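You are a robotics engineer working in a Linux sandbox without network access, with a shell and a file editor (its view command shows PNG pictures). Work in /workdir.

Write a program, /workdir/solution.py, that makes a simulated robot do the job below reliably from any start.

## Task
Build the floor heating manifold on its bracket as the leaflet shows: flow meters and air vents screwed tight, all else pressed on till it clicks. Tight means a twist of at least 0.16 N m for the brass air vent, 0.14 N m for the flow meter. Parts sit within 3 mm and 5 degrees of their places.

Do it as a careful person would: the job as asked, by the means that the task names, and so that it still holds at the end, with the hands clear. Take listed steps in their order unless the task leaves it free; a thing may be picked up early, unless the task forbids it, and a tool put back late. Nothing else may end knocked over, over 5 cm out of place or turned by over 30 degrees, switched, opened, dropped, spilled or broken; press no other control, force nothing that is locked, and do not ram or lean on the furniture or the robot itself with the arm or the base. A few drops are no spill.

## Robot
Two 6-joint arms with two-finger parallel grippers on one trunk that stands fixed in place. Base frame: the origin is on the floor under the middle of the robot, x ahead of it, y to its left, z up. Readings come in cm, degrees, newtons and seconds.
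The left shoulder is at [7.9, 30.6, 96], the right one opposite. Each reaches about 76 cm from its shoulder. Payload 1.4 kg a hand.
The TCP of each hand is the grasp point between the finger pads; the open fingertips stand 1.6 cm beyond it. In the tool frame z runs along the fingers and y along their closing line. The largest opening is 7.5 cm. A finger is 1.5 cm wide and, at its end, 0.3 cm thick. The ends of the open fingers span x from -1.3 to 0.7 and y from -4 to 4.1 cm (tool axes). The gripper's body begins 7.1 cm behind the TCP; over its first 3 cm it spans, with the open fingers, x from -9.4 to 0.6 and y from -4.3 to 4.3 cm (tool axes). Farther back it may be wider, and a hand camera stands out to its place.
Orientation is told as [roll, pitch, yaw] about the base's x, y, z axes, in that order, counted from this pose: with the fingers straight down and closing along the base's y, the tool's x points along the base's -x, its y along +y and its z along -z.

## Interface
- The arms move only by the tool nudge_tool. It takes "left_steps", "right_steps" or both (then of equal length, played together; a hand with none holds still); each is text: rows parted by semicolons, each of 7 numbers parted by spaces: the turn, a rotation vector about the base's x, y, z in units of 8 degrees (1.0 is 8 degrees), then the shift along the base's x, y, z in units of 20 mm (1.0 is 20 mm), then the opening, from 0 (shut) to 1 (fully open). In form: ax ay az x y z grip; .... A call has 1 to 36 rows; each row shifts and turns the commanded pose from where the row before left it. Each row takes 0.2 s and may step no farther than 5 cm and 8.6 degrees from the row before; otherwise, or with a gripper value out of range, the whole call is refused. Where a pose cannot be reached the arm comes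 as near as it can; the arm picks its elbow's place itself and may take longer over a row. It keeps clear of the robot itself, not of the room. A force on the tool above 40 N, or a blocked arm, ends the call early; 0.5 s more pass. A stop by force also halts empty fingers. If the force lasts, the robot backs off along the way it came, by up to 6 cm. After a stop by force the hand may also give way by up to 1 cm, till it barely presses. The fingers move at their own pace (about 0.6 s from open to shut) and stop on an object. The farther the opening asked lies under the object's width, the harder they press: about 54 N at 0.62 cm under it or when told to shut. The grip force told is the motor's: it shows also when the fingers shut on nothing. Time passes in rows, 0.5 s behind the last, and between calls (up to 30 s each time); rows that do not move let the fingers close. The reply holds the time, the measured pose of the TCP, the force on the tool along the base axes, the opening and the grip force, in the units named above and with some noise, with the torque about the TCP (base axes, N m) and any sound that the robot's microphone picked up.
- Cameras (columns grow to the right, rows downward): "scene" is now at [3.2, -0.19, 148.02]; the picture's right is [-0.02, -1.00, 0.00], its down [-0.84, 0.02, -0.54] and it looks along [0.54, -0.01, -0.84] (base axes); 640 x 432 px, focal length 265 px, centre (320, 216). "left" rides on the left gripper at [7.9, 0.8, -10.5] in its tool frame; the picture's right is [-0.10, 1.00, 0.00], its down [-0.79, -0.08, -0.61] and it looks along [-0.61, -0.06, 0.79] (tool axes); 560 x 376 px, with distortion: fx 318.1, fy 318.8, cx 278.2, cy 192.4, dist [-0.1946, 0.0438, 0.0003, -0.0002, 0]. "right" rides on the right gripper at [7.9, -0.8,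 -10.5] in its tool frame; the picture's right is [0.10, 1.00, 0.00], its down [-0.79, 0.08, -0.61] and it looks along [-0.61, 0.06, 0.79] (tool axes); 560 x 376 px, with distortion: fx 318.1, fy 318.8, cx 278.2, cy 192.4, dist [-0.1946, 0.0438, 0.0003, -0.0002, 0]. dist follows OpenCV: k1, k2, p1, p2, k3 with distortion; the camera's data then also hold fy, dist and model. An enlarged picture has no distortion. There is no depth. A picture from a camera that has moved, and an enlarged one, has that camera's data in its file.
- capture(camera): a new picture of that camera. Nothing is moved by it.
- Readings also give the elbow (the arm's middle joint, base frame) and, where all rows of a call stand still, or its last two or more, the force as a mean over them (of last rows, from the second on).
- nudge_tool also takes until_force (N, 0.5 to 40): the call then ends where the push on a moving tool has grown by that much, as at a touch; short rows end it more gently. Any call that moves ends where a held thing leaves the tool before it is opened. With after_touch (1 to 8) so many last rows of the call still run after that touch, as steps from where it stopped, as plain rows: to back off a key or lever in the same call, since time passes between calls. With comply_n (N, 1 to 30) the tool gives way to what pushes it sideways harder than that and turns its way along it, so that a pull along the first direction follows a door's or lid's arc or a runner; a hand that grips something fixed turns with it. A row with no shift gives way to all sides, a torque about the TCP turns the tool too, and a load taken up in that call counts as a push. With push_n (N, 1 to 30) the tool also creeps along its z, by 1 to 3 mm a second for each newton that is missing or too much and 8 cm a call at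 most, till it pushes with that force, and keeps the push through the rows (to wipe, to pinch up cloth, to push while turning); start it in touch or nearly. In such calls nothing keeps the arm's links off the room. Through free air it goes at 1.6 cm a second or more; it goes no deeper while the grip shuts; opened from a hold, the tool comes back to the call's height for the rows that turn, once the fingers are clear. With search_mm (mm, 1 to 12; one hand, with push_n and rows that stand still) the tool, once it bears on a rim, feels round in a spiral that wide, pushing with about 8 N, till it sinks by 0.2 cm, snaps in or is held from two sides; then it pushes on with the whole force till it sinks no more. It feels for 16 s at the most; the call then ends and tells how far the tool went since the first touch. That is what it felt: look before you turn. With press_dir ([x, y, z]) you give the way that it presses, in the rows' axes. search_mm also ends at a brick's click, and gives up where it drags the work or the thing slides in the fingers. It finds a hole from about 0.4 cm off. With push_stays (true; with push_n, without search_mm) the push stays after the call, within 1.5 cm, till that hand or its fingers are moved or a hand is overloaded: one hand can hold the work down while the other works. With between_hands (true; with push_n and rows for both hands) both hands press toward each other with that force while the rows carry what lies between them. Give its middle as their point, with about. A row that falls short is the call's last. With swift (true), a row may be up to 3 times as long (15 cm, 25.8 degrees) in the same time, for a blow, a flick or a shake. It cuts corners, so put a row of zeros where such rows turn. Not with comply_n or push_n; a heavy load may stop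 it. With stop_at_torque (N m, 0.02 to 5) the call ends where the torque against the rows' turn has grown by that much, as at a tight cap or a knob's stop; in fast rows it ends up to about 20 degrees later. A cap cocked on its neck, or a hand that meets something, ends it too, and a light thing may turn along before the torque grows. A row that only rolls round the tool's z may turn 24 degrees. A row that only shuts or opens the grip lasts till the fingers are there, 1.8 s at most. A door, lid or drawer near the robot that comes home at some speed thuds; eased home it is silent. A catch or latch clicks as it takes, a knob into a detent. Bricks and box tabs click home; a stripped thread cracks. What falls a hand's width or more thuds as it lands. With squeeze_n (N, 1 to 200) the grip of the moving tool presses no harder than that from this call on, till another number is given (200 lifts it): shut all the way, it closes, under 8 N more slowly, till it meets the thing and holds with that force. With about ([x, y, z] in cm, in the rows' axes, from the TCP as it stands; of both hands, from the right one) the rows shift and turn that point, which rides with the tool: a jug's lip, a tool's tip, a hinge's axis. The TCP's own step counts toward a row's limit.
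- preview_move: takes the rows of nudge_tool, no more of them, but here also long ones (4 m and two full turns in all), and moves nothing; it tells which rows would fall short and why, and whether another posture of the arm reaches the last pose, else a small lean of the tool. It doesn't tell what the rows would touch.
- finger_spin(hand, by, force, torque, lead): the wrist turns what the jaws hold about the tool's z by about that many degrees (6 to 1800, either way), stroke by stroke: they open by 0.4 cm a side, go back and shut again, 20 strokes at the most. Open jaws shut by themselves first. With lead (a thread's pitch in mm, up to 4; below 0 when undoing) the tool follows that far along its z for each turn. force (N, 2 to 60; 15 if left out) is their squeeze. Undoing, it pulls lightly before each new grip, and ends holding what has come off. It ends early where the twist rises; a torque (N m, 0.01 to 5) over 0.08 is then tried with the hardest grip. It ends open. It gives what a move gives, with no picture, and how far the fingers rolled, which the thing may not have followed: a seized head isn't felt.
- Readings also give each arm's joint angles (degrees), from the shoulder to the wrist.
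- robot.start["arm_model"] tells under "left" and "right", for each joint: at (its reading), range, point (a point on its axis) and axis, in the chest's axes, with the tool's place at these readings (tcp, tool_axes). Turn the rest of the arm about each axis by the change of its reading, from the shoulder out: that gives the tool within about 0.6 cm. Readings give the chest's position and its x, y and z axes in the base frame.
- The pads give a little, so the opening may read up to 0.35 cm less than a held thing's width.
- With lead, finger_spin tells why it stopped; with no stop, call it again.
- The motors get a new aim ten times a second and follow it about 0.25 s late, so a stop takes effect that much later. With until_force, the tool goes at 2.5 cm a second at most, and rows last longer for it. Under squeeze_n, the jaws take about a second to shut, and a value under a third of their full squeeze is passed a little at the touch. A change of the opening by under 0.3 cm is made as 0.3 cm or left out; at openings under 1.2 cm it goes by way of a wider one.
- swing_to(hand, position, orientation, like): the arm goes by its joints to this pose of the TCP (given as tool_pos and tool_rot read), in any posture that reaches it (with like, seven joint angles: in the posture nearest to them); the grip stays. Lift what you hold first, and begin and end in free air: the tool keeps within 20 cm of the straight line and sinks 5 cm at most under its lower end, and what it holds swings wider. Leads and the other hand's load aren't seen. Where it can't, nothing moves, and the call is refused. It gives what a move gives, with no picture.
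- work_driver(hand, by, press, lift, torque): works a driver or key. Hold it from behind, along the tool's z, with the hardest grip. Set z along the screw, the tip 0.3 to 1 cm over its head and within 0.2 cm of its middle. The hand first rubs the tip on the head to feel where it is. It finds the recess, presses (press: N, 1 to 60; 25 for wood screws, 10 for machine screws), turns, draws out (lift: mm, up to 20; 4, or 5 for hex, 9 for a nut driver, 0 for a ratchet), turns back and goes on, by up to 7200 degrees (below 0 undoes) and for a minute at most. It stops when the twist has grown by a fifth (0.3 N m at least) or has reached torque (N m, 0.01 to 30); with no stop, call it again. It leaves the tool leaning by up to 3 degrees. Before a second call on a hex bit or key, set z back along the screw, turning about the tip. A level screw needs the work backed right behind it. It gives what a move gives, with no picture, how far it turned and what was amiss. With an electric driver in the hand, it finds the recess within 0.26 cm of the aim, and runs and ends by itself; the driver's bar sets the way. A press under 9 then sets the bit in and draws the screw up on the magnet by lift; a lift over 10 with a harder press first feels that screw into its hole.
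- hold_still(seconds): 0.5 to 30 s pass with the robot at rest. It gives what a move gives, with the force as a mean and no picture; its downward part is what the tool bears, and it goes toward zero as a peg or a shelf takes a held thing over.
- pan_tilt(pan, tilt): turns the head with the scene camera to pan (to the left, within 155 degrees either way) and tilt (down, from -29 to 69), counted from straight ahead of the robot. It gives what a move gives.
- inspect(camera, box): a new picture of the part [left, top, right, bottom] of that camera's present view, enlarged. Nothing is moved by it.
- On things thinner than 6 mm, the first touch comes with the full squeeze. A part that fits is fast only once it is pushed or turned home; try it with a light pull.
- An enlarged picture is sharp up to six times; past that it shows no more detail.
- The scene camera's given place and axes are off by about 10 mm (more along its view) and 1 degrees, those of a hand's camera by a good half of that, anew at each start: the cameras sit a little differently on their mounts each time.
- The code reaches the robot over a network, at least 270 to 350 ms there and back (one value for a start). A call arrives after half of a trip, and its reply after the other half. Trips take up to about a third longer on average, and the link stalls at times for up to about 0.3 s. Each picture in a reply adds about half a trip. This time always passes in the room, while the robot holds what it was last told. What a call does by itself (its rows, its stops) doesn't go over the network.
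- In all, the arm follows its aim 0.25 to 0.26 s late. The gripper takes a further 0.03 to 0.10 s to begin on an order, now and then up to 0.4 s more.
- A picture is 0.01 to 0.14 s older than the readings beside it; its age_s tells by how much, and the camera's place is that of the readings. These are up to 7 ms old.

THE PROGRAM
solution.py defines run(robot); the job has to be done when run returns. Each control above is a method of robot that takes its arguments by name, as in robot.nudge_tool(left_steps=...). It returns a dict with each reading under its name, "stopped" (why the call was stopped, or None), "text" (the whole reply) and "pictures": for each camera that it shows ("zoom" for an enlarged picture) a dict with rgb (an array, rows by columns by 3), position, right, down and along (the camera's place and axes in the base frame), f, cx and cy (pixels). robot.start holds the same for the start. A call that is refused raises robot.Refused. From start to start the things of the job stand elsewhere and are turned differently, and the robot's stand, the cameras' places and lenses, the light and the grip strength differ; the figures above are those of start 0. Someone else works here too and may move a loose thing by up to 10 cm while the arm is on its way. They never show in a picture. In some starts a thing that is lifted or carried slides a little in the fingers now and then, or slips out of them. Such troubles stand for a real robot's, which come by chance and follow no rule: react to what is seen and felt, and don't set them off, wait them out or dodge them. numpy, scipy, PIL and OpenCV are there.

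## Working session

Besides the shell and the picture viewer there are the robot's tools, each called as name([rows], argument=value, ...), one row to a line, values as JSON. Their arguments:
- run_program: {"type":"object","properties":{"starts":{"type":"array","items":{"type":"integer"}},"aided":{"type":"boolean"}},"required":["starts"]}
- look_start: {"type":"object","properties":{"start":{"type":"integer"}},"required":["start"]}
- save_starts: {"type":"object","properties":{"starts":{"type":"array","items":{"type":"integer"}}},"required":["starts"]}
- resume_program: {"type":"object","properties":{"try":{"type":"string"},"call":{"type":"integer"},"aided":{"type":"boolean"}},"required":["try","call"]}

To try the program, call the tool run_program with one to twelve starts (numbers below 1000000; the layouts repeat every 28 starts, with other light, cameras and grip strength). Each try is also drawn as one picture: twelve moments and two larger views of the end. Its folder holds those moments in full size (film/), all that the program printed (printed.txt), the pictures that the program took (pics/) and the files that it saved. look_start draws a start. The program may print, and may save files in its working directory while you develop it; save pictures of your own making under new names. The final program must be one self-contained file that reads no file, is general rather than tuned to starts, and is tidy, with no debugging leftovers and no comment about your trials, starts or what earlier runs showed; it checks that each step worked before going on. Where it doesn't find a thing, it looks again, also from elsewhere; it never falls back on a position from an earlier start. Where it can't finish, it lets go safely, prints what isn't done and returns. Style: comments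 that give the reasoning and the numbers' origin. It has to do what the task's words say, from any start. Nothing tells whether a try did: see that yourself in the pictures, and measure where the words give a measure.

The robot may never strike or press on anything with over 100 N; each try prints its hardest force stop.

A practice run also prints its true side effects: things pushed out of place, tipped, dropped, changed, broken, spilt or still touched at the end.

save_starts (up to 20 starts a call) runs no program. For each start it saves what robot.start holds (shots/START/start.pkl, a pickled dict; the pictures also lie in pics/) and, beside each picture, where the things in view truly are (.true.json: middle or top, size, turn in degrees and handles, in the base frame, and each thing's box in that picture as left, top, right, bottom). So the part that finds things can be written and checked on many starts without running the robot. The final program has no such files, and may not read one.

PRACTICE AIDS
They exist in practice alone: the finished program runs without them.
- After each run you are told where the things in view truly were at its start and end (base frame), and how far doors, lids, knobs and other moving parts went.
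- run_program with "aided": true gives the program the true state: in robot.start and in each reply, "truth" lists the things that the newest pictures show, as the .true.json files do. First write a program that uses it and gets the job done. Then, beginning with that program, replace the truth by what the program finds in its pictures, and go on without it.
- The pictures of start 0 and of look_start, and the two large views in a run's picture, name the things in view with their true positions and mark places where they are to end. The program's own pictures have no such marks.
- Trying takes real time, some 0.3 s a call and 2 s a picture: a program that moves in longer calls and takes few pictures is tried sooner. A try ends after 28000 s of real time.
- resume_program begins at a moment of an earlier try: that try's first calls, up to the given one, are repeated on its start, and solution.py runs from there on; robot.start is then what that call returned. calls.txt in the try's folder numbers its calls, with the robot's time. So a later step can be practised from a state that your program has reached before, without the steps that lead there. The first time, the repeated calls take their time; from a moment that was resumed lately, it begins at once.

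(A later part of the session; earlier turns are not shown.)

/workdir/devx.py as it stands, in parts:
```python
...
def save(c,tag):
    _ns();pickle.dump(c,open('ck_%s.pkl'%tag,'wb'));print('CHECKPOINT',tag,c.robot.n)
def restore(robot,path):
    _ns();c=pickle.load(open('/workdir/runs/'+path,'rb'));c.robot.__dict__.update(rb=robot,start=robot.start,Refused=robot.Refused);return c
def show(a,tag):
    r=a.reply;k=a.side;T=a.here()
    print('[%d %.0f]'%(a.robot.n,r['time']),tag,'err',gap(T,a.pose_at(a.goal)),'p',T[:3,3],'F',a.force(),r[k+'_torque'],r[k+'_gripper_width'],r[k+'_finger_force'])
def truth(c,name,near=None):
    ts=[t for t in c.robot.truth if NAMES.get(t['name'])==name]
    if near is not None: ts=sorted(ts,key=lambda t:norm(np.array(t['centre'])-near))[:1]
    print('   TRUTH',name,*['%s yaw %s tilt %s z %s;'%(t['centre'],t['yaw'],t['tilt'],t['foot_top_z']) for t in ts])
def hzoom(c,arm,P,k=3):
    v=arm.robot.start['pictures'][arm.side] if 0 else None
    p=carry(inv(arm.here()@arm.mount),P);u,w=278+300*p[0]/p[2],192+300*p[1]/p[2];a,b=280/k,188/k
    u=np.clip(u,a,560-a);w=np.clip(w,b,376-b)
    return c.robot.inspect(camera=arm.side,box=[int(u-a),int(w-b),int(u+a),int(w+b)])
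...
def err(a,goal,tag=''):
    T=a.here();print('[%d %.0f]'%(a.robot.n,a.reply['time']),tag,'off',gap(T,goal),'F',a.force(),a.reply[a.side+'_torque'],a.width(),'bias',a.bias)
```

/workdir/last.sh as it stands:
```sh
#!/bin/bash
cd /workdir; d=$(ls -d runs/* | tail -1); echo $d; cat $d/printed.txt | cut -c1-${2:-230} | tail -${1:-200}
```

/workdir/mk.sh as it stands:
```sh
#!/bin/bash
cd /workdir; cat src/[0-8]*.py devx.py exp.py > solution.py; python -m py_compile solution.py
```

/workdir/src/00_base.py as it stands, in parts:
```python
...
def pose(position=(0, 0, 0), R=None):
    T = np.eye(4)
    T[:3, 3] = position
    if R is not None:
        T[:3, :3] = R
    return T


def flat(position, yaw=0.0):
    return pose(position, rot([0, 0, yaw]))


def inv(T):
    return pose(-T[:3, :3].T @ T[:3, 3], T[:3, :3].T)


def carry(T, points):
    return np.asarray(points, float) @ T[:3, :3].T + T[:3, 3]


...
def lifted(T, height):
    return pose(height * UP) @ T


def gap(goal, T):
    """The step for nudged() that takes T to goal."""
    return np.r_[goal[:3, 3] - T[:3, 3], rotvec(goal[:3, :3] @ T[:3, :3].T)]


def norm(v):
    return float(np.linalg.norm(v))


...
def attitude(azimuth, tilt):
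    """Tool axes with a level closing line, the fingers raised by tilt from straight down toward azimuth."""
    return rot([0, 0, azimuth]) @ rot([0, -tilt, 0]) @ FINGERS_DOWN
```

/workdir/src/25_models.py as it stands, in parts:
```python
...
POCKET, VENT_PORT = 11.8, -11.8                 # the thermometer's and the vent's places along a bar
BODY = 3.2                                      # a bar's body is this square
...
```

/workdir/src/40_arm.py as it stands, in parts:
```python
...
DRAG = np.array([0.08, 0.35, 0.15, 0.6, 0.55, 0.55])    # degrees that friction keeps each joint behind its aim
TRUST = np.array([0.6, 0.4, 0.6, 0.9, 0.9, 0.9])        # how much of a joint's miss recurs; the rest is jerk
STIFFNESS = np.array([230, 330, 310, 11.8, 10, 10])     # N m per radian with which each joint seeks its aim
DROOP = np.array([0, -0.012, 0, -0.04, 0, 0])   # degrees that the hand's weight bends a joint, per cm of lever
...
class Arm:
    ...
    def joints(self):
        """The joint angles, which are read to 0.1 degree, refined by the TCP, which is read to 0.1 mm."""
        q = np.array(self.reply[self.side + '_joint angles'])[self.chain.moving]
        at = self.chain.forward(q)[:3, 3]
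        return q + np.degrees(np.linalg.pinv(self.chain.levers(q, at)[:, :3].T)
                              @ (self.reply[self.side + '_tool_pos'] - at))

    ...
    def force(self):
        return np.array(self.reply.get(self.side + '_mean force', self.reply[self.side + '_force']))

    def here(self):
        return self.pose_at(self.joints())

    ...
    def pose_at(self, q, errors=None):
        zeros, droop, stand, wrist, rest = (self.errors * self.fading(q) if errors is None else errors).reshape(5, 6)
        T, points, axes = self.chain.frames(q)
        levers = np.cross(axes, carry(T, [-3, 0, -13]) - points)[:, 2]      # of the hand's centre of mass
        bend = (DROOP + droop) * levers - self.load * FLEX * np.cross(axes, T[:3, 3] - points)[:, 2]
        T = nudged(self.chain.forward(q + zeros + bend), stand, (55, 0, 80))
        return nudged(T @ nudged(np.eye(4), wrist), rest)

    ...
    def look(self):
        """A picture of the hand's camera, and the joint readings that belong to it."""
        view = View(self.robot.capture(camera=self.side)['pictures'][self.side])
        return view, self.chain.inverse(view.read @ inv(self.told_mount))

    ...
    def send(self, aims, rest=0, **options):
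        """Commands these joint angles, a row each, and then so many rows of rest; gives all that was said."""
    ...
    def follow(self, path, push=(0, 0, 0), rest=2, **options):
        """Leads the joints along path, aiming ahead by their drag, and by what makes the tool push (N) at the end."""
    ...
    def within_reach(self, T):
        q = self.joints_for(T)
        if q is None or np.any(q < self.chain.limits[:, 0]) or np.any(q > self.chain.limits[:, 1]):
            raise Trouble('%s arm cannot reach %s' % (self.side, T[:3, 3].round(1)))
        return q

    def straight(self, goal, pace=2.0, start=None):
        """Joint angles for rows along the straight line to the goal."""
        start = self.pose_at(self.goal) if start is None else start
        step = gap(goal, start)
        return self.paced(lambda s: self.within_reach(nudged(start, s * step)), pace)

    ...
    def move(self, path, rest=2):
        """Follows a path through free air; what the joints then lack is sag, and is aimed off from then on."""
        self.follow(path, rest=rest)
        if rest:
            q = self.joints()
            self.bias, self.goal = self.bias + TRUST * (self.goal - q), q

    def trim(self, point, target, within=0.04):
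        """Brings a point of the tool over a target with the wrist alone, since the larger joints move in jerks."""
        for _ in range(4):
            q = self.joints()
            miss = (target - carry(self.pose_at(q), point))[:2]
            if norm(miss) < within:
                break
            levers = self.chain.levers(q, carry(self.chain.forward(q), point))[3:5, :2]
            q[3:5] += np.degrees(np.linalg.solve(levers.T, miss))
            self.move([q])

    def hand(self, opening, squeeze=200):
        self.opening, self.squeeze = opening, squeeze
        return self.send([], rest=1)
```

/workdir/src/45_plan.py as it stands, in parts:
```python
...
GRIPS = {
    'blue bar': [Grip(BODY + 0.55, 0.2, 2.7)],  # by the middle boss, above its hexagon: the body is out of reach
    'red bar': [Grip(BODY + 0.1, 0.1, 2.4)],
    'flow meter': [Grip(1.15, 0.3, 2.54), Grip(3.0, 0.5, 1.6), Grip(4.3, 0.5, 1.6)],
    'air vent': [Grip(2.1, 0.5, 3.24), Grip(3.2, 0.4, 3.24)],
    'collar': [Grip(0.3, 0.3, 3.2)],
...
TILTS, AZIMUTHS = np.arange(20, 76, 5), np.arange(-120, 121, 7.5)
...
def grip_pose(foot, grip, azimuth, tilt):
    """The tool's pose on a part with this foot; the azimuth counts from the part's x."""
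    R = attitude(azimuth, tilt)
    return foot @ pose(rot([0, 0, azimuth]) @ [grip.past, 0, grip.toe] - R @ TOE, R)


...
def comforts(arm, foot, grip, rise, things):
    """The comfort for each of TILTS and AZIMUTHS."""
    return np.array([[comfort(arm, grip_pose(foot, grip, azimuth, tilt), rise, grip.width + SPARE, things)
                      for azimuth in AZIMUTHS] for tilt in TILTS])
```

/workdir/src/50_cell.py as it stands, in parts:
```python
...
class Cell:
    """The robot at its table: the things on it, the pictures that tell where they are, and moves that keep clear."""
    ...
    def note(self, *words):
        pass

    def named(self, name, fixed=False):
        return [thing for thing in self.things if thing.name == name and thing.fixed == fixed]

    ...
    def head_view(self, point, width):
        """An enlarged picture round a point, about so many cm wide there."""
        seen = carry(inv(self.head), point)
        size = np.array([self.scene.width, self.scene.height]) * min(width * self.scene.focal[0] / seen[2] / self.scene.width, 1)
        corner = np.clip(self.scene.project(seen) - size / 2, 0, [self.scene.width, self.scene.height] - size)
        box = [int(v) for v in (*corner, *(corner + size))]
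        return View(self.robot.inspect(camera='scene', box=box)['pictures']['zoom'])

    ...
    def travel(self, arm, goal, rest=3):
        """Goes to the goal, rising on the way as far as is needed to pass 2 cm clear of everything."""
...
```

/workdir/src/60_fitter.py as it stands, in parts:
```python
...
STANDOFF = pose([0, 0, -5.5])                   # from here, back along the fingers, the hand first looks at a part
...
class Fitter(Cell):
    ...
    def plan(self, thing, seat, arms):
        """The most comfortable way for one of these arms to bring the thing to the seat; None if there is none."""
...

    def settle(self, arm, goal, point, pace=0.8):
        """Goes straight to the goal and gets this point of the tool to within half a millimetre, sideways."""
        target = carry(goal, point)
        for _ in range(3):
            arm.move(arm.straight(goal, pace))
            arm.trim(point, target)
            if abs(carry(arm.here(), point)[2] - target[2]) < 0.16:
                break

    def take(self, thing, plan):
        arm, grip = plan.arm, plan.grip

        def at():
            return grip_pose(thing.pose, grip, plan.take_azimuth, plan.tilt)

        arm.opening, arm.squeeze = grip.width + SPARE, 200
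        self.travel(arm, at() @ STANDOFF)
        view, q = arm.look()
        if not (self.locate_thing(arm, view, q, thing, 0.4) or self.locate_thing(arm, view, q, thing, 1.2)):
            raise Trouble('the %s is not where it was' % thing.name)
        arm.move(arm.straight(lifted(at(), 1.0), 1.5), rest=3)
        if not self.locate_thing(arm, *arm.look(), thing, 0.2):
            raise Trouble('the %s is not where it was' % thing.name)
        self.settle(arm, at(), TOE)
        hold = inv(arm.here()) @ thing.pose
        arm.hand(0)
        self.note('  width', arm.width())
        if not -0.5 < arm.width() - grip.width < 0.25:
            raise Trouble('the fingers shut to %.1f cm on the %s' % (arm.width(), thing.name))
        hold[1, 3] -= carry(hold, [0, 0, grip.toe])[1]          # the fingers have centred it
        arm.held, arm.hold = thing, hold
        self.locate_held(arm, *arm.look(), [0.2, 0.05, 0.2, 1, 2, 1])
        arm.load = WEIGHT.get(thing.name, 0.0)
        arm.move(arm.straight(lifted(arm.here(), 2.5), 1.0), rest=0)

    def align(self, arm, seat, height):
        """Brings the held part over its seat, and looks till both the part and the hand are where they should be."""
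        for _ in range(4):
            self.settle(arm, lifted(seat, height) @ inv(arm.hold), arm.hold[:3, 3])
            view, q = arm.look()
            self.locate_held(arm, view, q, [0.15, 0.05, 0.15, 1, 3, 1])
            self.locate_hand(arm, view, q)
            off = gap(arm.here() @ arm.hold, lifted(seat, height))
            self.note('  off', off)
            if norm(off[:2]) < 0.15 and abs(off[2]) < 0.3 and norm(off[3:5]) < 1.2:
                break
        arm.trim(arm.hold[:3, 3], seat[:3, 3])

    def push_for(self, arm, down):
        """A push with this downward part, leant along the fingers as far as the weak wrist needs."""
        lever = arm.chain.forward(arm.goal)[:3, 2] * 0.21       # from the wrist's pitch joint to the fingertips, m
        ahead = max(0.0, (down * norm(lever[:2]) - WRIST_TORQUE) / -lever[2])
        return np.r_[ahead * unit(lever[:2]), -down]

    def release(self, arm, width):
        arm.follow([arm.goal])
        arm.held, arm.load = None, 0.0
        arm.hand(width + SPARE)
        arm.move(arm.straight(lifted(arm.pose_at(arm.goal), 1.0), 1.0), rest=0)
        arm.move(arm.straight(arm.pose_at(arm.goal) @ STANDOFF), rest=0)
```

resume_program(try="018_start0", call=98, aided=true)

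```text
start 0: the program ran to its end; ended at 289 s after 73 calls; force stops 0; side effects: heat meter is still touched; picture: runs/019_start0/film.png
truly, at the start (base frame, cm): red flow bar middle [49.3, 28.2, 78.3], turned 23.0 degrees; blue return bar middle [52.4, 20.8, 78.3], turned 23.0 degrees; flow meter middle [68.7, -28.8, 78.6], turned -97.0 degrees; flow meter middle [68.0, -34.7, 78.6], turned -97.0 degrees; flow meter middle [67.2, -40.7, 78.6], turned -97.0 degrees; red locking collar middle [45.2, 4.8, 74.9], turned -81.0 degrees; red locking collar middle [41.5, -7.4, 74.9], turned -108.0 degrees; red locking collar middle [44.7, -14.5, 74.9], turned -66.0 degrees; brass air vent middle [62.7, -28.1, 78.3], turned -97.0 degrees; brass air vent middle [61.3, -40.0, 78.3], turned -97.0 degrees; white valve head middle [44.8, -20.9, 76.7], turned -63.0 degrees; white valve head middle [46.9, -34.9, 76.7], turned -100.0 degrees; white valve head middle [43.7, -44.6, 76.7], turned -88.0 degrees; red thermometer middle [56.2, -27.3, 75.8], turned -97.0 degrees; blue thermometer middle [54.8, -39.2, 75.8], turned -97.0 degrees; bar rest middle [51.5, 24.8, 75.3], turned -67.0 degrees
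truly, at the end (base frame, cm): red flow bar middle [62.5, -5.8, 84.3], turned -90.0 degrees; blue return bar middle [52.3, 20.9, 78.3], turned 23.0 degrees; flow meter middle [62.5, -6.5, 89.5], turned -56.0 degrees; flow meter middle [68.0, -34.7, 78.6], turned -97.0 degrees; flow meter middle [67.2, -40.7, 78.6], turned -97.0 degrees; red locking collar middle [45.2, 4.8, 74.9], turned -81.0 degrees; red locking collar middle [41.5, -7.4, 74.9], turned -108.0 degrees; red locking collar middle [44.7, -14.5, 74.9], turned -66.0 degrees; brass air vent middle [62.7, -28.1, 78.3], turned -97.0 degrees; white valve head middle [44.8, -20.9, 76.7], turned -63.0 degrees; red thermometer middle [56.2, -27.3, 75.8], turned -97.0 degrees; manifold leaflet middle [81.4, 15.9, 87.3], turned -98.0 degrees; drilled parts block middle [61.7, -34.0, 75.1], turned -97.0 degrees; wiring chart middle [84.0, -29.0, 87.2], turned 90.0 degrees; bar rest middle [51.6, 24.8, 75.3], turned -67.0 degrees
 lead [-0.04 -1.29]
      trim want [-0.5  0.3] daim [-0.57  1.38] got [-0.02  0.22  1.   -0.81  0.41  0.8 ] lead [ 0.2  -0.31]
      trim want [-0.11 -0.14] daim [-0.14 -1.23] got [-0.    0.39 -0.45 -0.06 -0.3   0.19] lead [ 0.12 -1.24]
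      trim want [0.21 0.19] daim [1.41 1.27] got [ 0.09 -0.18  0.47 -0.33  0.2   0.21] lead [ 1.86 -0.17]
      trim want [0.16 0.34] daim [0.11 0.34] got [-0.09  0.25 -0.53  0.4  -0.01  0.2 ] lead [1.57 0.17]
      trim want [0.14 0.12] daim [0.16 0.09] got [-0.12  0.01 -0.01 -0.02  0.01 -0.  ] lead [1.75 0.25]
      trim want [ 0.31 -0.02] daim [ 0.3  -0.25] got [ 0.31 -0.36 -0.19  1.5   0.3  -1.2 ] lead [ 0.55 -0.3 ]
      trim want [-0.9  0.1] daim [-1.98  0.35] got [ 0.14  0.03 -0.26 -0.74  0.59 -0.1 ] lead [-0.69 -0.54]
      trim want [ 0.09 -0.07] daim [ 1.31 -0.98] got [-0.02 -0.18  0.67 -0.12 -0.4   0.01] lead [ 0.73 -1.11]
      trim want [-0.35  0.28] daim [-1.57  1.21] got [-0.03  0.01 -0.17 -0.6   0.31 -0.11] lead [-0.24 -0.22]
      trim want [ 0.41 -0.17] daim [ 1.59 -1.27] got [ 0.09 -0.05  0.12  0.4  -0.1  -0.  ] lead [ 0.95 -1.4 ]
[159 275]   held 0.78 167 [-0.   -0.    0.    0.   -0.07 -0.01]
[159 275]   hand 0.62 1138 [ 0.1  -0.2  -0.14 -0.07  0.   -0.28] [0.01 0.01 0.01]
[159 275]   off [ 0.02 -0.08 -0.1  -0.88 -0.46  0.29]
      trim want [-0.03 -0.25] daim [-0.49 -0.24] got [-0.02 -0.17  0.52  0.07 -0.6   0.01] lead [ 0.39 -1.04]
      trim want [-0.53  0.29] daim [-1.26  1.36] got [ 0.03  0.08 -0.92 -0.32  0.69  0.  ] lead [-0.55 -0.37]
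      trim want [ 0.63 -0.31] daim [ 1.85 -1.37] got [-0.01 -0.52  1.08 -0.18 -0.69 -0.01] lead [ 1.48 -1.05]
      trim want [-0.01  0.35] daim [-0.25  1.41] got [ 0.03 -0.01 -0.38  0.43  0.89  0.  ] lead [ 0.8  -0.53]
   TRUTH flow meter [62.6, -6.6, 89.9] yaw -57.0 tilt 1 z [86.7, 93.2];
CHECKPOINT over 164
[165 284] down 0.7 off [ 0.03 -0.27 -0.25 -0.31  0.29 -0.46] F [-3.9  -1.48  0.24] [-0.2, 0.03, 0.02] 2.44 bias [-0.33  0.68 -1.34  0.4  -1.03 -0.22]
   TRUTH flow meter [62.5, -6.5, 89.5] yaw -57.0 tilt 0 z [86.3, 92.7];
[167 286] down 0.4 off [-0.   -0.16  0.11 -0.14  0.19 -0.4 ] F [-0.54 -0.45  1.79] [-0.15, 0.01, 0.02] 2.44 bias [-0.33  0.68 -1.34  0.4  -1.03 -0.22]
   TRUTH flow meter [62.5, -6.5, 89.5] yaw -56.0 tilt 0 z [86.3, 92.7];
[169 288] down 0.0 off [-0.02 -0.13  0.46 -0.12  0.16 -0.37] F [ 0.58 -0.49  4.76] [-0.21, 0.04, 0.01] 2.44 bias [-0.33  0.68 -1.34  0.4  -1.03 -0.22]
   TRUTH flow meter [62.5, -6.5, 89.5] yaw -56.0 tilt 0 z [86.3, 92.7];
```

```bash
cd /workdir && ./last.sh 120 | head -n 12; ls runs/019*/pics | tail -20 | grep png
```

```text
runs/019_start0
0.6914791056638226 (Grip(toe=1.15, past=0.3, width=2.54), np.int64(40), np.float64(0.0), np.float64(37.5))
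[ 0.   7.5 15.  22.5 30.  37.5 45. ]
[100 191]   thing flow meter 0.84 72 [ 0.02  0.05  0.25  0.14 -0.04  0.01 -0.1  -0.21 -0.  ]
[102 194]   thing flow meter 0.7 113 [-0.01  0.09 -0.03  0.13 -0.02  0.    0.01 -0.09 -0.  ]
      trim want [-0.25 -0.11] daim [-0.25 -1.07] got [ 0.11  0.09 -0.19 -0.79 -0.1  -0.1 ] lead [-0.19 -1.1 ]
      trim want [0.7  0.34] daim [1.85 1.44] got [-0.11 -0.05  0.34  0.16  0.2  -0.  ] lead [1.5  0.14]
      trim want [ 0.13 -0.24] daim [ 0.08 -1.36] got [ 0.02  0.04 -0.22  0.76 -0.2   0.  ] lead [ 0.82 -1.01]
      trim want [-0.37  0.02] daim [-1.5   0.35] got [-0.08  0.19 -0.34 -0.04  0.02 -0.01] lead [-0.64 -0.69]
      trim want [-0.16 -0.04] daim [-0.13 -0.36] got [ 0.18 -0.85  1.03 -0.39 -0.22  0.11] lead [-0.38 -0.82]
      trim want [-0.29  0.62] daim [-0.31  1.7 ] got [ 0.03  0.03 -0.32  0.    1.02 -0.01] lead [-0.7  -0.15]
      trim want [ 0.13 -0.32] daim [ 1.36 -1.38] got [ 0.02 -0.1   0.19  0.29 -0.61  0.1 ] lead [ 0.38 -0.92]
146_right.png
148_right.png
156_right.png
174_right.png
191_right.png
197_zoom.png
199_right.png
201_right.png
203_right.png
204_zoom.png
```

```bash
cd /workdir && cat > exp.py <<'EOF'
def run(robot):
    c=restore(robot,'018_start0/ck_bars.pkl');L,R=c.arms['left'],c.arms['right']
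    c.travel(R,pose([60,-10,93],attitude(20,45)));R.move([R.goal]);q0=R.joints();a0=R.aim.copy();print(q0,a0-q0)
    p0=np.array(R.reply['right_tool_pos'])
    def step(j,d,rest=2):
        a=R.aim.copy();a[j]+=d;R.send([a],rest);print(j,'aim %.2f'%(a-a0)[j],R.joints()-q0,np.array(R.reply['right_tool_pos'])-p0)
    for d in (0,0,.2,.2,.2,.2,.2,.2,.2,.2,.2,.2,0,0,-.4,-.4,-.4,-.4,-.4): step(4,d)
    for d in (.3,.3,.3,.3,.3,.3,.3,0,-.5,-.5,-.5,-.5): step(3,d)
EOF
./mk.sh
```

```text
(no output)
```

resume_program(try="018_start0", call=98, aided=true)

```text
start 0: the program ran to its end; ended at 233 s after 33 calls; force stops 0; side effects: none; picture: runs/020_start0/film.png
truly, at the start (base frame, cm): red flow bar middle [49.3, 28.2, 78.3], turned 23.0 degrees; blue return bar middle [52.4, 20.8, 78.3], turned 23.0 degrees; flow meter middle [68.7, -28.8, 78.6], turned -97.0 degrees; flow meter middle [68.0, -34.7, 78.6], turned -97.0 degrees; flow meter middle [67.2, -40.7, 78.6], turned -97.0 degrees; red locking collar middle [45.2, 4.8, 74.9], turned -81.0 degrees; red locking collar middle [41.5, -7.4, 74.9], turned -108.0 degrees; red locking collar middle [44.7, -14.5, 74.9], turned -66.0 degrees; brass air vent middle [62.7, -28.1, 78.3], turned -97.0 degrees; brass air vent middle [61.3, -40.0, 78.3], turned -97.0 degrees; white valve head middle [44.8, -20.9, 76.7], turned -63.0 degrees; white valve head middle [46.9, -34.9, 76.7], turned -100.0 degrees; white valve head middle [43.7, -44.6, 76.7], turned -88.0 degrees; red thermometer middle [56.2, -27.3, 75.8], turned -97.0 degrees; blue thermometer middle [54.8, -39.2, 75.8], turned -97.0 degrees; bar rest middle [51.5, 24.8, 75.3], turned -67.0 degrees
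truly, at the end (base frame, cm): red flow bar middle [62.5, -5.7, 84.3], turned -90.0 degrees; blue return bar middle [52.3, 20.9, 78.3], turned 23.0 degrees; flow meter middle [68.7, -28.8, 78.6], turned -97.0 degrees; flow meter middle [68.0, -34.7, 78.6], turned -97.0 degrees; red locking collar middle [45.2, 4.8, 74.9], turned -81.0 degrees; red locking collar middle [41.5, -7.4, 74.9], turned -108.0 degrees; red locking collar middle [44.7, -14.5, 74.9], turned -66.0 degrees; brass air vent middle [62.7, -28.1, 78.3], turned -97.0 degrees; brass air vent middle [61.3, -40.0, 78.3], turned -97.0 degrees; white valve head middle [44.8, -20.9, 76.7], turned -63.0 degrees; white valve head middle [46.9, -34.9, 76.7], turned -100.0 degrees; red thermometer middle [56.2, -27.3, 75.8], turned -97.0 degrees; blue thermometer middle [54.8, -39.2, 75.8], turned -97.0 degrees; drilled parts block middle [61.7, -34.0, 75.1], turned -97.0 degrees; wiring chart middle [84.0, -29.0, 87.2], turned 90.0 degrees; manifold leaflet middle [81.4, 15.9, 87.3], turned -98.0 degrees
[21.52 37.24 74.77 22.15 92.89 -1.7 ] [-0.23  0.21 -0.15  0.27 -1.17 -0.89]
4 aim 0.00 [ 0.01  0.    0.01  0.01 -0.    0.  ] [-0.01  0.01 -0.01]
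4 aim 0.00 [ 0.01  0.01  0.01  0.   -0.    0.  ] [-0.01  0.01 -0.02]
4 aim 0.20 [ 0.    0.02  0.02  0.01 -0.    0.  ] [-0.01  0.   -0.03]
4 aim 0.40 [-0.01 -0.03  0.11  0.02  0.   -0.  ] [-0.04 -0.03 -0.05]
4 aim 0.60 [0.02 0.04 0.03 0.05 0.1  0.  ] [-0.03 -0.02 -0.07]
4 aim 0.80 [-0.05  0.07 -0.02  0.1   0.12 -0.  ] [ 0.   -0.09 -0.08]
4 aim 1.00 [-0.05  0.07 -0.03  0.09  0.12 -0.  ] [ 0.01 -0.09 -0.07]
4 aim 1.20 [-0.04  0.07  0.22  0.13  0.31 -0.1 ] [-0.08 -0.18 -0.24]
4 aim 1.40 [-0.01  0.07  0.21  0.12  0.3  -0.1 ] [-0.09 -0.15 -0.24]
4 aim 1.60 [ 0.06  0.22 -0.31  0.22  0.91 -0.  ] [ 0.1  -0.18 -0.05]
4 aim 1.80 [-0.07  0.21 -0.25  0.19  0.89 -0.1 ] [ 0.14 -0.31 -0.06]
4 aim 2.00 [ 0.02  0.16  0.05  0.16  1.1  -0.1 ] [ 0.02 -0.32 -0.21]
4 aim 2.00 [ 0.02  0.16  0.06  0.18  1.09 -0.1 ] [ 0.01 -0.32 -0.22]
4 aim 2.00 [ 0.02  0.17  0.06  0.18  1.09 -0.1 ] [ 0.01 -0.32 -0.23]
4 aim 1.60 [ 0.08  0.2   0.08  0.18  1.1  -0.1 ] [-0.02 -0.27 -0.27]
4 aim 1.20 [ 0.01  0.16  0.2   0.12  1.   -0.1 ] [-0.03 -0.32 -0.31]
4 aim 0.80 [ 0.06  0.28 -0.45  0.26  0.81 -0.1 ] [ 0.13 -0.14 -0.02]
4 aim 0.40 [ 0.04  0.16  0.13  0.34  0.29 -0.1 ] [-0.15 -0.11 -0.32]
4 aim 0.00 [-0.03  0.24 -0.29  0.33 -0.19 -0.1 ] [-0.01  0.02 -0.11]
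3 aim 0.30 [ 0.01  0.18  0.28  0.29 -0.1  -0.1 ] [-0.22 -0.05 -0.43]
3 aim 0.60 [-0.05  0.21 -0.11  0.48 -0.29 -0.1 ] [-0.13 -0.02 -0.25]
3 aim 0.90 [-0.02  0.27 -0.38  1.13 -0.19 -0.1 ] [-0.24 -0.07 -0.28]
3 aim 1.20 [-0.    0.16  0.08  1.09 -0.2  -0.1 ] [-0.41 -0.11 -0.48]
3 aim 1.50 [ 0.11  0.16  0.19  1.11 -0.2  -0.1 ] [-0.5  -0.02 -0.56]
3 aim 1.80 [-0.04  0.24 -0.    1.92 -0.29 -0.1 ] [-0.65 -0.22 -0.69]
3 aim 2.10 [-0.02  0.2   0.06  1.87 -0.29 -0.1 ] [-0.66 -0.2  -0.68]
3 aim 2.10 [-0.02  0.2   0.06  1.87 -0.29 -0.1 ] [-0.66 -0.2  -0.68]
3 aim 1.60 [-0.04  0.2   0.1   1.9  -0.29 -0.1 ] [-0.68 -0.23 -0.72]
3 aim 1.10 [ 0.03  0.2   0.02  1.91 -0.21 -0.1 ] [-0.67 -0.17 -0.66]
3 aim 0.60 [-0.08  0.25 -0.2   1.82 -0.37 -0.11] [-0.53 -0.19 -0.54]
3 aim 0.10 [-0.05  0.2   0.04  1.13 -0.39 -0.1 ] [-0.41 -0.1  -0.5 ]
```

```bash
cd /workdir && python - <<'EOF'
s=open('src/40_arm.py').read()
old=s[s.index('    def trim(self'):s.index('    def hand(self')]
s=s.replace(old,'')
s=s.replace("TRUST = np.array([0.6, 0.4, 0.6, 0.9, 0.9, 0.9])        # how much of a joint's miss recurs; the rest is jerk\n","")
s=s.replace("self.bias + TRUST * (self.goal - q), q","self.bias + 0.45 * (self.goal - q), q")
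s=s.replace('''"""Follows a path through free air; what the joints then lack is sag, and is aimed off from then on."""''','''"""Follows a path through free air. About half of what the joints then lack is sag, and is aimed off."""''')
open('src/40_arm.py','w').write(s)
s=open('src/60_fitter.py').read()
old=s[s.index('    def settle('):s.index('    def take(')]
new='''    def settle(self, arm, goal, point, within=0.15):
        """Goes straight to the goal; each move scatters by a millimetre, so it tries till this point is near enough."""
        for _ in range(4):
            arm.move(arm.straight(goal, 0.8))
            miss = carry(arm.here(), point) - carry(goal, point)
            self.note('  miss', miss)
            if max(norm(miss[:2]), abs(miss[2])) < within:
                break

'''
s=s.replace(old,new).replace("        arm.trim(arm.hold[:3, 3], seat[:3, 3])\n","")
open('src/60_fitter.py','w').write(s)
EOF
cat > exp.py <<'EOF'
def stroke(R,foot,grip,a0,a1,tilt,push=0,**kw):
    n=int(abs(a1-a0)/6)+1
    return R.follow([R.within_reach(grip_pose(foot,grip,a,tilt)) for a in np.linspace(a0,a1,n+1)[1:]],push=(0,0,-push),**kw)
def run(robot):
    c=restore(robot,'019_start0/ck_over.pkl');L,R=c.arms['left'],c.arms['right']
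    red=c.named('red bar',True)[0];seat=red.pose@pose([0,0,BODY]);m=R.held;g=GRIPS['flow meter'][0]
    S=seat@flat([0,0,0],45)
    G=lifted(S@inv(R.hold),.5);R.follow(R.straight(G,.4));err(R,G,'down')
    foot=lifted(seat,.6)
    R.follow([R.within_reach(lifted(seat@flat([0,0,0],a)@inv(R.hold),.5)) for a in np.linspace(45,0,9)],push=(0,0,-3));show(R,'turned');R.look();truth(c,m.name,seat[:3,3])
    R.follow([R.goal]);R.held=None;R.hand(3.6);m.pose=foot;R.look();truth(c,m.name,seat[:3,3])
    C=comforts(R,foot,g,0,c.things)
    for t,row in zip(TILTS,C): print(t,AZIMUTHS[row>.3][[0,-1]] if (row>.3).any() else '')
    tilt=55;ok=AZIMUTHS[C[7]>.3];a0,a1=ok[-1],ok[0]
    R.move(R.straight(grip_pose(foot,g,a1,tilt),1.5),rest=0)
    for k in range(8):
        stroke(R,foot,g,a1,a0,tilt);show(R,'back')
        R.hand(0,20);show(R,'shut')
        stroke(R,foot,g,a0,a1,tilt,2);show(R,'turned');R.look();truth(c,m.name,seat[:3,3])
        R.follow([R.goal],rest=0);R.hand(3.6)
    save(c,'turned')
EOF
./mk.sh
```

```text
(no output)
```

resume_program(try="019_start0", call=164, aided=true)

```text
start 0: the program ran to its end; ended at 414 s after 55 calls; force stops 0; side effects: none; picture: runs/021_start0/film.png
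truly, at the start (base frame, cm): red flow bar middle [49.3, 28.2, 78.3], turned 23.0 degrees; blue return bar middle [52.4, 20.8, 78.3], turned 23.0 degrees; flow meter middle [68.7, -28.8, 78.6], turned -97.0 degrees; flow meter middle [68.0, -34.7, 78.6], turned -97.0 degrees; flow meter middle [67.2, -40.7, 78.6], turned -97.0 degrees; red locking collar middle [45.2, 4.8, 74.9], turned -81.0 degrees; red locking collar middle [41.5, -7.4, 74.9], turned -108.0 degrees; red locking collar middle [44.7, -14.5, 74.9], turned -66.0 degrees; brass air vent middle [62.7, -28.1, 78.3], turned -97.0 degrees; brass air vent middle [61.3, -40.0, 78.3], turned -97.0 degrees; white valve head middle [44.8, -20.9, 76.7], turned -63.0 degrees; white valve head middle [46.9, -34.9, 76.7], turned -100.0 degrees; white valve head middle [43.7, -44.6, 76.7], turned -88.0 degrees; red thermometer middle [56.2, -27.3, 75.8], turned -97.0 degrees; blue thermometer middle [54.8, -39.2, 75.8], turned -97.0 degrees; bar rest middle [51.5, 24.8, 75.3], turned -67.0 degrees
truly, at the end (base frame, cm): red flow bar middle [62.5, -5.7, 84.3], turned -90.0 degrees; blue return bar middle [52.3, 20.9, 78.3], turned 23.0 degrees; flow meter middle [62.5, -6.5, 89.1], turned -178.0 degrees; flow meter middle [68.0, -34.7, 78.6], turned -97.0 degrees; flow meter middle [67.2, -40.7, 78.6], turned -97.0 degrees; red locking collar middle [45.2, 4.8, 74.9], turned -81.0 degrees; red locking collar middle [41.5, -7.4, 74.9], turned -108.0 degrees; red locking collar middle [44.7, -14.5, 74.9], turned -66.0 degrees; brass air vent middle [62.7, -28.1, 78.3], turned -97.0 degrees; brass air vent middle [61.3, -40.0, 78.3], turned -97.0 degrees; white valve head middle [43.7, -44.6, 76.7], turned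 -88.0 degrees; red thermometer middle [56.2, -27.3, 75.8], turned -97.0 degrees; blue thermometer middle [54.8, -39.2, 75.8], turned -97.0 degrees; manifold leaflet middle [81.4, 15.9, 87.3], turned -98.0 degrees; drilled parts block middle [61.7, -34.0, 75.1], turned -97.0 degrees; wiring chart middle [84.0, -29.0, 87.2], turned 90.0 degrees
4 -0.51] p [62.72 -5.93 88.55] F [-1.53 -2.12  3.71] [0.06, 0.12, 0.01] 2.46 16.3
   TRUTH flow meter [62.5, -6.5, 89.3] yaw -43.0 tilt 0 z [86.1, 92.5];
[190 345] back err [ 0.09  0.07  0.06  0.57 -0.18 -0.03] p [63.15 -6.75 88.74] F [-3.45 -0.06 -0.26] [0.0, -0.02, -0.04] 3.57 0.0
[191 347] shut err [-0.01  0.14  0.09  0.94  0.01  0.37] p [63.05 -6.68 88.77] F [-2.38 -0.37  0.95] [-0.01, -0.09, -0.04] 2.49 16.1
[192 352] turned err [ 0.12 -0.17 -0.11 -0.19  0.55 -0.03] p [62.74 -5.93 88.56] F [-2.68 -2.95  3.11] [-0.18, 0.12, 0.02] 2.49 15.9
   TRUTH flow meter [62.5, -6.5, 89.3] yaw -142.0 tilt 0 z [86.1, 92.5];
[196 360] back err [ 0.08  0.04  0.04  0.35 -0.03 -0.13] p [63.14 -6.78 88.72] F [-3.41 -0.08  0.06] [0.0, 0.0, -0.06] 3.6 0.1
[197 362] shut err [ 0.01 -0.04 -0.42  0.06  0.11  0.39] p [63.07 -6.86 88.26] F [-0.43  0.59  0.35] [-0.13, 0.02, -0.04] 2.49 15.8
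[198 367] turned err [-0.02 -0.07 -0.6   0.41  1.4   0.45] p [62.61 -5.83 88.08] F [-1.47 -3.2   0.24] [-0.1, 0.07, 0.04] 2.49 16.2
   TRUTH flow meter [62.5, -6.5, 89.3] yaw 119.0 tilt 0 z [86.1, 92.5];
[202 375] back err [ 0.07  0.04  0.05  0.49  0.09 -0.37] p [63.13 -6.78 88.73] F [-3.02 -0.14  0.11] [-0.03, 0.0, -0.01] 3.6 0.0
[203 376] shut err [ 0.01 -0.02 -0.41  0.33  0.3   0.07] p [63.07 -6.84 88.27] F [-0.4   0.25  0.17] [-0.03, -0.05, -0.03] 2.49 16.1
[204 381] turned err [ 0.04 -0.1  -0.56  0.03  0.79 -0.22] p [62.67 -5.86 88.11] F [ 1.47 -0.86  1.94] [-0.02, 0.07, 0.04] 2.49 16.3
   TRUTH flow meter [62.5, -6.5, 89.2] yaw 20.0 tilt 0 z [86.0, 92.4];
[208 389] back err [ 0.07  0.07  0.08  0.54  0.11 -0.25] p [63.13 -6.75 88.76] F [-3.78  0.23 -0.12] [-0.03, 0.01, -0.03] 3.6 0.1
[209 391] shut err [-0.02 -0.02 -0.22  0.47  0.24 -0.1 ] p [63.04 -6.84 88.46] F [0.64 0.1  0.35] [-0.12, 0.12, -0.06] 2.49 16.2
[210 396] turned err [ 0.02 -0.12 -0.42 -0.01  0.94  0.18] p [62.65 -5.88 88.26] F [-2.03 -3.29  1.55] [-0.13, 0.08, 0.05] 2.49 16.2
   TRUTH flow meter [62.5, -6.5, 89.2] yaw -79.0 tilt 0 z [86.0, 92.4];
[214 404] back err [ 0.03  0.07  0.03  0.71 -0.13  0.11] p [63.09 -6.75 88.7 ] F [-3.55  0.14 -0.07] [0.0, -0.01, -0.04] 3.6 0.0
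[215 405] shut err [0.03 0.1  0.08 0.63 0.1  0.28] p [63.09 -6.72 88.76] F [-4.29 -0.66 -0.02] [0.03, -0.07, -0.07] 2.49 15.9
[216 411] turned err [ 0.2  -0.22 -0.13 -0.35 -0.03 -0.67] p [62.83 -5.98 88.55] F [-0.9  -1.56  4.09] [-0.11, -0.06, 0.03] 2.46 15.9
   TRUTH flow meter [62.5, -6.5, 89.1] yaw -178.0 tilt 0 z [85.9, 92.3];
CHECKPOINT turned 219
```

```bash
cd /workdir && ./last.sh 120 | head -n 24
```

```text
runs/021_start0
[165 284] down off [-0.04 -0.17 -0.09  0.01  0.26 -0.44] F [-0.23 -0.75  5.06] [-0.29, 0.17, -0.03] 2.46 bias [-0.33  0.68 -1.34  0.4  -1.03 -0.22]
[166 287] turned err [-0.11 -0.02 -0.2  -0.02  1.24 -0.14] p [62.83 -6.15 88.63] F [-3.55 -2.56  4.91] [-0.04, 0.0, 0.06] 2.46 54.3
   TRUTH flow meter [62.5, -6.5, 89.5] yaw -100.0 tilt 0 z [86.3, 92.7];
   TRUTH flow meter [62.5, -6.5, 89.5] yaw -100.0 tilt 0 z [86.3, 92.7];
20 
25 
30 
35 
40 [-7.5 52.5]
45 [-15.  60.]
50 [-22.5  67.5]
55 [-30.  75.]
60 [-30.   67.5]
65 [-30.   67.5]
70 [-15.   67.5]
75 [-7.5  7.5]
[172 300] back err [ 0.03 -0.07 -0.04  0.39 -0.03 -0.43] p [63.1  -6.89 88.64] F [-3.74  0.01 -0.24] [0.0, -0.05, 0.03] 3.57 0.1
[173 302] shut err [-0.05 -0.05 -0.29  0.34  0.11  0.12] p [63.01 -6.87 88.39] F [-0.44  0.11  0.2 ] [0.03, 0.0, 0.01] 2.49 16.0
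[174 307] turned err [-0.05 -0.06 -0.49  0.44  1.12  0.21] p [62.57 -5.82 88.19] F [-1.64 -3.29  0.78] [-0.15, 0.14, 0.05] 2.49 16.7
   TRUTH flow meter [62.5, -6.5, 89.4] yaw 161.0 tilt 0 z [86.2, 92.6];
[178 315] back err [ 0.07  0.01  0.02  0.41 -0.09 -0.21] p [63.14 -6.81 88.7 ] F [-3.52  0.08 -0.05] [-0.01, 0.03, -0.05] 3.6 0.0
[179 317] shut err [-0.05  0.14  0.05  1.06 -0.01  0.41] p [63.01 -6.68 88.73] F [-3.35 -0.3   0.52] [0.08, -0.17, -0.07] 2.49 16.4
[180 322] turned err [ 0.09 -0.15 -0.15  0.08  0.57 -0.16] p [62.72 -5.91 88.52] F [-1.98 -3.02  2.7 ] [-0.11, 0.08, 0.05] 2.49 15.9
```

```bash
cd /workdir
cat > exp.py <<'EOF'
def stroke(R,foot,grip,a0,a1,tilt,push=0,**kw):
    n=int(abs(a1-a0)/6)+1
    return R.follow([R.within_reach(grip_pose(foot,grip,a,tilt)) for a in np.linspace(a0,a1,n+1)[1:]],push=(0,0,-push),**kw)
def run(robot):
    c=restore(robot,'021_start0/ck_turned.pkl');L,R=c.arms['left'],c.arms['right']
    red=c.named('red bar',True)[0];seat=red.pose@pose([0,0,BODY]);g=GRIPS['flow meter'][0]
    foot=lifted(seat,.2);tilt=55;a0,a1=75,-30
    for k,sq in enumerate((10,10,10,10,10,10,10,14,20,28)):
        stroke(R,foot,g,a1,a0,tilt)
        R.hand(0,sq)
        out=[]
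        for a in (75,40,5):
            stroke(R,foot,g,a,a-35,tilt,1,rest=0);T=R.here();tq=np.array(R.reply['right_torque'])+np.cross(T[:3,3]-foot[:3,3],R.force())/100
            out.append('%.2f/%.2f lag %.1f'%(R.reply['right_torque'][2],tq[2],gap(T,R.pose_at(R.goal))[5]))
        print(R.robot.n,'squeeze',sq,R.reply['right_finger_force'],out);R.look();truth(c,'flow meter',seat[:3,3])
        R.follow([R.goal],rest=0);R.hand(3.6)
        if k==6: save(c,'snug')
    c.head_view(seat[:3,3],20)
EOF
./mk.sh
```

```text
(no output)
```

resume_program(try="021_start0", call=219, aided=true)

```text
start 0: the program ran to its end; ended at 572 s after 81 calls; force stops 0; side effects: none; picture: runs/022_start0/film.png
truly, at the start (base frame, cm): red flow bar middle [49.3, 28.2, 78.3], turned 23.0 degrees; blue return bar middle [52.4, 20.8, 78.3], turned 23.0 degrees; flow meter middle [68.7, -28.8, 78.6], turned -97.0 degrees; flow meter middle [68.0, -34.7, 78.6], turned -97.0 degrees; flow meter middle [67.2, -40.7, 78.6], turned -97.0 degrees; red locking collar middle [45.2, 4.8, 74.9], turned -81.0 degrees; red locking collar middle [41.5, -7.4, 74.9], turned -108.0 degrees; red locking collar middle [44.7, -14.5, 74.9], turned -66.0 degrees; brass air vent middle [62.7, -28.1, 78.3], turned -97.0 degrees; brass air vent middle [61.3, -40.0, 78.3], turned -97.0 degrees; white valve head middle [44.8, -20.9, 76.7], turned -63.0 degrees; white valve head middle [46.9, -34.9, 76.7], turned -100.0 degrees; white valve head middle [43.7, -44.6, 76.7], turned -88.0 degrees; red thermometer middle [56.2, -27.3, 75.8], turned -97.0 degrees; blue thermometer middle [54.8, -39.2, 75.8], turned -97.0 degrees; bar rest middle [51.5, 24.8, 75.3], turned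 -67.0 degrees
truly, at the end (base frame, cm): red flow bar middle [62.5, -5.7, 84.3], turned -90.0 degrees; blue return bar middle [52.3, 20.9, 78.3], turned 23.0 degrees; flow meter middle [62.5, -6.5, 89.0], turned -56.0 degrees; flow meter middle [68.0, -34.7, 78.6], turned -97.0 degrees; flow meter middle [67.2, -40.7, 78.6], turned -97.0 degrees; red locking collar middle [45.2, 4.8, 74.9], turned -81.0 degrees; red locking collar middle [41.5, -7.4, 74.9], turned -108.0 degrees; red locking collar middle [44.7, -14.5, 74.9], turned -66.0 degrees; brass air vent middle [62.7, -28.1, 78.3], turned -97.0 degrees; brass air vent middle [61.3, -40.0, 78.3], turned -97.0 degrees; white valve head middle [43.7, -44.6, 76.7], turned -88.0 degrees; red thermometer middle [56.2, -27.3, 75.8], turned -97.0 degrees; blue thermometer middle [54.8, -39.2, 75.8], turned -97.0 degrees; manifold leaflet middle [81.4, 15.9, 87.3], turned -98.0 degrees; drilled parts block middle [61.7, -34.0, 75.1], turned -97.0 degrees; wiring chart middle [84.0, -29.0, 87.2], turned 90.0 degrees
224 squeeze 10 12.4 ['0.02/0.02 lag 1.5', '0.08/0.09 lag 0.8', '0.09/0.11 lag 0.9']
   TRUTH flow meter [62.5, -6.5, 89.1] yaw 80.0 tilt 0 z [85.9, 92.3];
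232 squeeze 10 7.0 ['0.02/0.03 lag 1.5', '0.04/0.05 lag 1.1', '0.09/0.11 lag 0.9']
   TRUTH flow meter [62.5, -6.5, 89.0] yaw -18.0 tilt 0 z [85.8, 92.2];
240 squeeze 10 10.3 ['0.08/0.08 lag 2.0', '0.14/0.15 lag 1.5', '0.20/0.19 lag 0.5']
   TRUTH flow meter [62.5, -6.5, 89.0] yaw -54.0 tilt 0 z [85.8, 92.2];
248 squeeze 10 8.9 ['0.22/0.23 lag 1.8', '0.08/0.08 lag 0.3', '0.09/0.09 lag -0.3']
   TRUTH flow meter [62.5, -6.5, 89.0] yaw -57.0 tilt 0 z [85.8, 92.2];
256 squeeze 10 12.3 ['0.14/0.14 lag 1.9', '0.14/0.15 lag 1.3', '0.20/0.20 lag 0.8']
   TRUTH flow meter [62.5, -6.5, 89.0] yaw -57.0 tilt 0 z [85.8, 92.2];
264 squeeze 10 11.9 ['0.28/0.28 lag 2.0', '0.14/0.15 lag 1.7', '0.16/0.16 lag 0.9']
   TRUTH flow meter [62.5, -6.5, 89.0] yaw -57.0 tilt 0 z [85.8, 92.2];
272 squeeze 10 7.6 ['0.18/0.19 lag 1.7', '0.07/0.08 lag 1.4', '0.15/0.15 lag 1.1']
   TRUTH flow meter [62.5, -6.5, 89.0] yaw -57.0 tilt 0 z [85.8, 92.2];
CHECKPOINT snug 275
280 squeeze 14 14.6 ['0.21/0.21 lag 2.4', '0.21/0.22 lag 1.7', '0.18/0.18 lag 1.0']
   TRUTH flow meter [62.5, -6.5, 89.0] yaw -57.0 tilt 0 z [85.8, 92.2];
288 squeeze 20 17.1 ['0.29/0.30 lag 1.7', '0.22/0.23 lag 2.1', '0.25/0.25 lag 1.3']
   TRUTH flow meter [62.5, -6.5, 89.0] yaw -57.0 tilt 0 z [85.8, 92.2];
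296 squeeze 28 26.9 ['0.43/0.44 lag 2.8', '0.33/0.33 lag 2.5', '0.42/0.42 lag 1.5']
   TRUTH flow meter [62.5, -6.5, 89.0] yaw -57.0 tilt 0 z [85.8, 92.2];
```

```bash
cd /workdir
cat > exp.py <<'EOF'
def stroke(R,foot,grip,a0,a1,tilt,push=0,**kw):
    n=int(abs(a1-a0)/8)+1
    return R.follow([R.within_reach(grip_pose(foot,grip,a,tilt)) for a in np.linspace(a0,a1,n+1)[1:]],push=(0,0,-push),**kw)
def probe(c,R,m,seat,entry,forces=(4,8,12,16,20,25,30)):
    p=c.plan(m,seat,[R]);print(m.name,p[0],p[2:])
    c.take(m,p)
    S=seat@flat([0,0,0],p.set_azimuth-p.take_azimuth)
    c.travel(R,lifted(S@inv(R.hold),entry+1));c.align(R,S,entry+.4);truth(c,m.name,seat[:3,3]);hzoom(c,R,seat[:3,3]+[0,0,entry],2.5)
    for h in np.arange(entry-.4,-2,-.7):
        G=lifted(S@inv(R.hold),h);R.follow(R.straight(G,.4));z=(R.here()@R.hold)[2,3]-seat[2,3];print('cmd %.1f z %.2f'%(h,z),R.force())
        if z>h+.35: break
    R.look();truth(c,m.name,seat[:3,3]);G=lifted(S@inv(R.hold),z-.1)
    for f in forces:
        s=R.follow(R.straight(G,.5),push=c.push_for(R,f));print('push',f,gap(R.here(),G)[:3],R.force())
        if 'heard' in s: break
    R.follow([R.goal]);R.look();truth(c,m.name,seat[:3,3]);hzoom(c,R,seat[:3,3]+[0,0,1],2.5)
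    m.pose=lifted(S,z-.1);return p,S
def run(robot):
    c=restore(robot,'022_start0/ck_snug.pkl');L,R=c.arms['left'],c.arms['right'];c.note=lambda *w: None if w[0]=='  miss' else Cell.note(c,*w)
    red=c.named('red bar',True)[0];blue=c.named('blue bar',True)[0];seat=red.pose@pose([0,0,BODY+.07])
    m=min(c.named('flow meter'),key=lambda t:norm(t.pose[:3,3]-seat[:3,3]));m.pose,m.fixed=seat,True
    R.move(R.straight(R.here()@STANDOFF))
    for name,S,e in (('collar',lifted(seat,2.6),3.8),('valve head',blue.pose@pose([0,-5.5,BODY]),1.6),('blue thermometer',blue.pose@pose([0,POCKET,BODY+.1]),2.0)):
        m=min(c.named(name),key=lambda t:abs(t.pose[1,3]+10))
        p,S=probe(c,R,m,S,e);c.release(R,p.grip.width);m.fixed=True
    del c.note;save(c,'pressed')
EOF
./mk.sh
```

```text
(no output)
```

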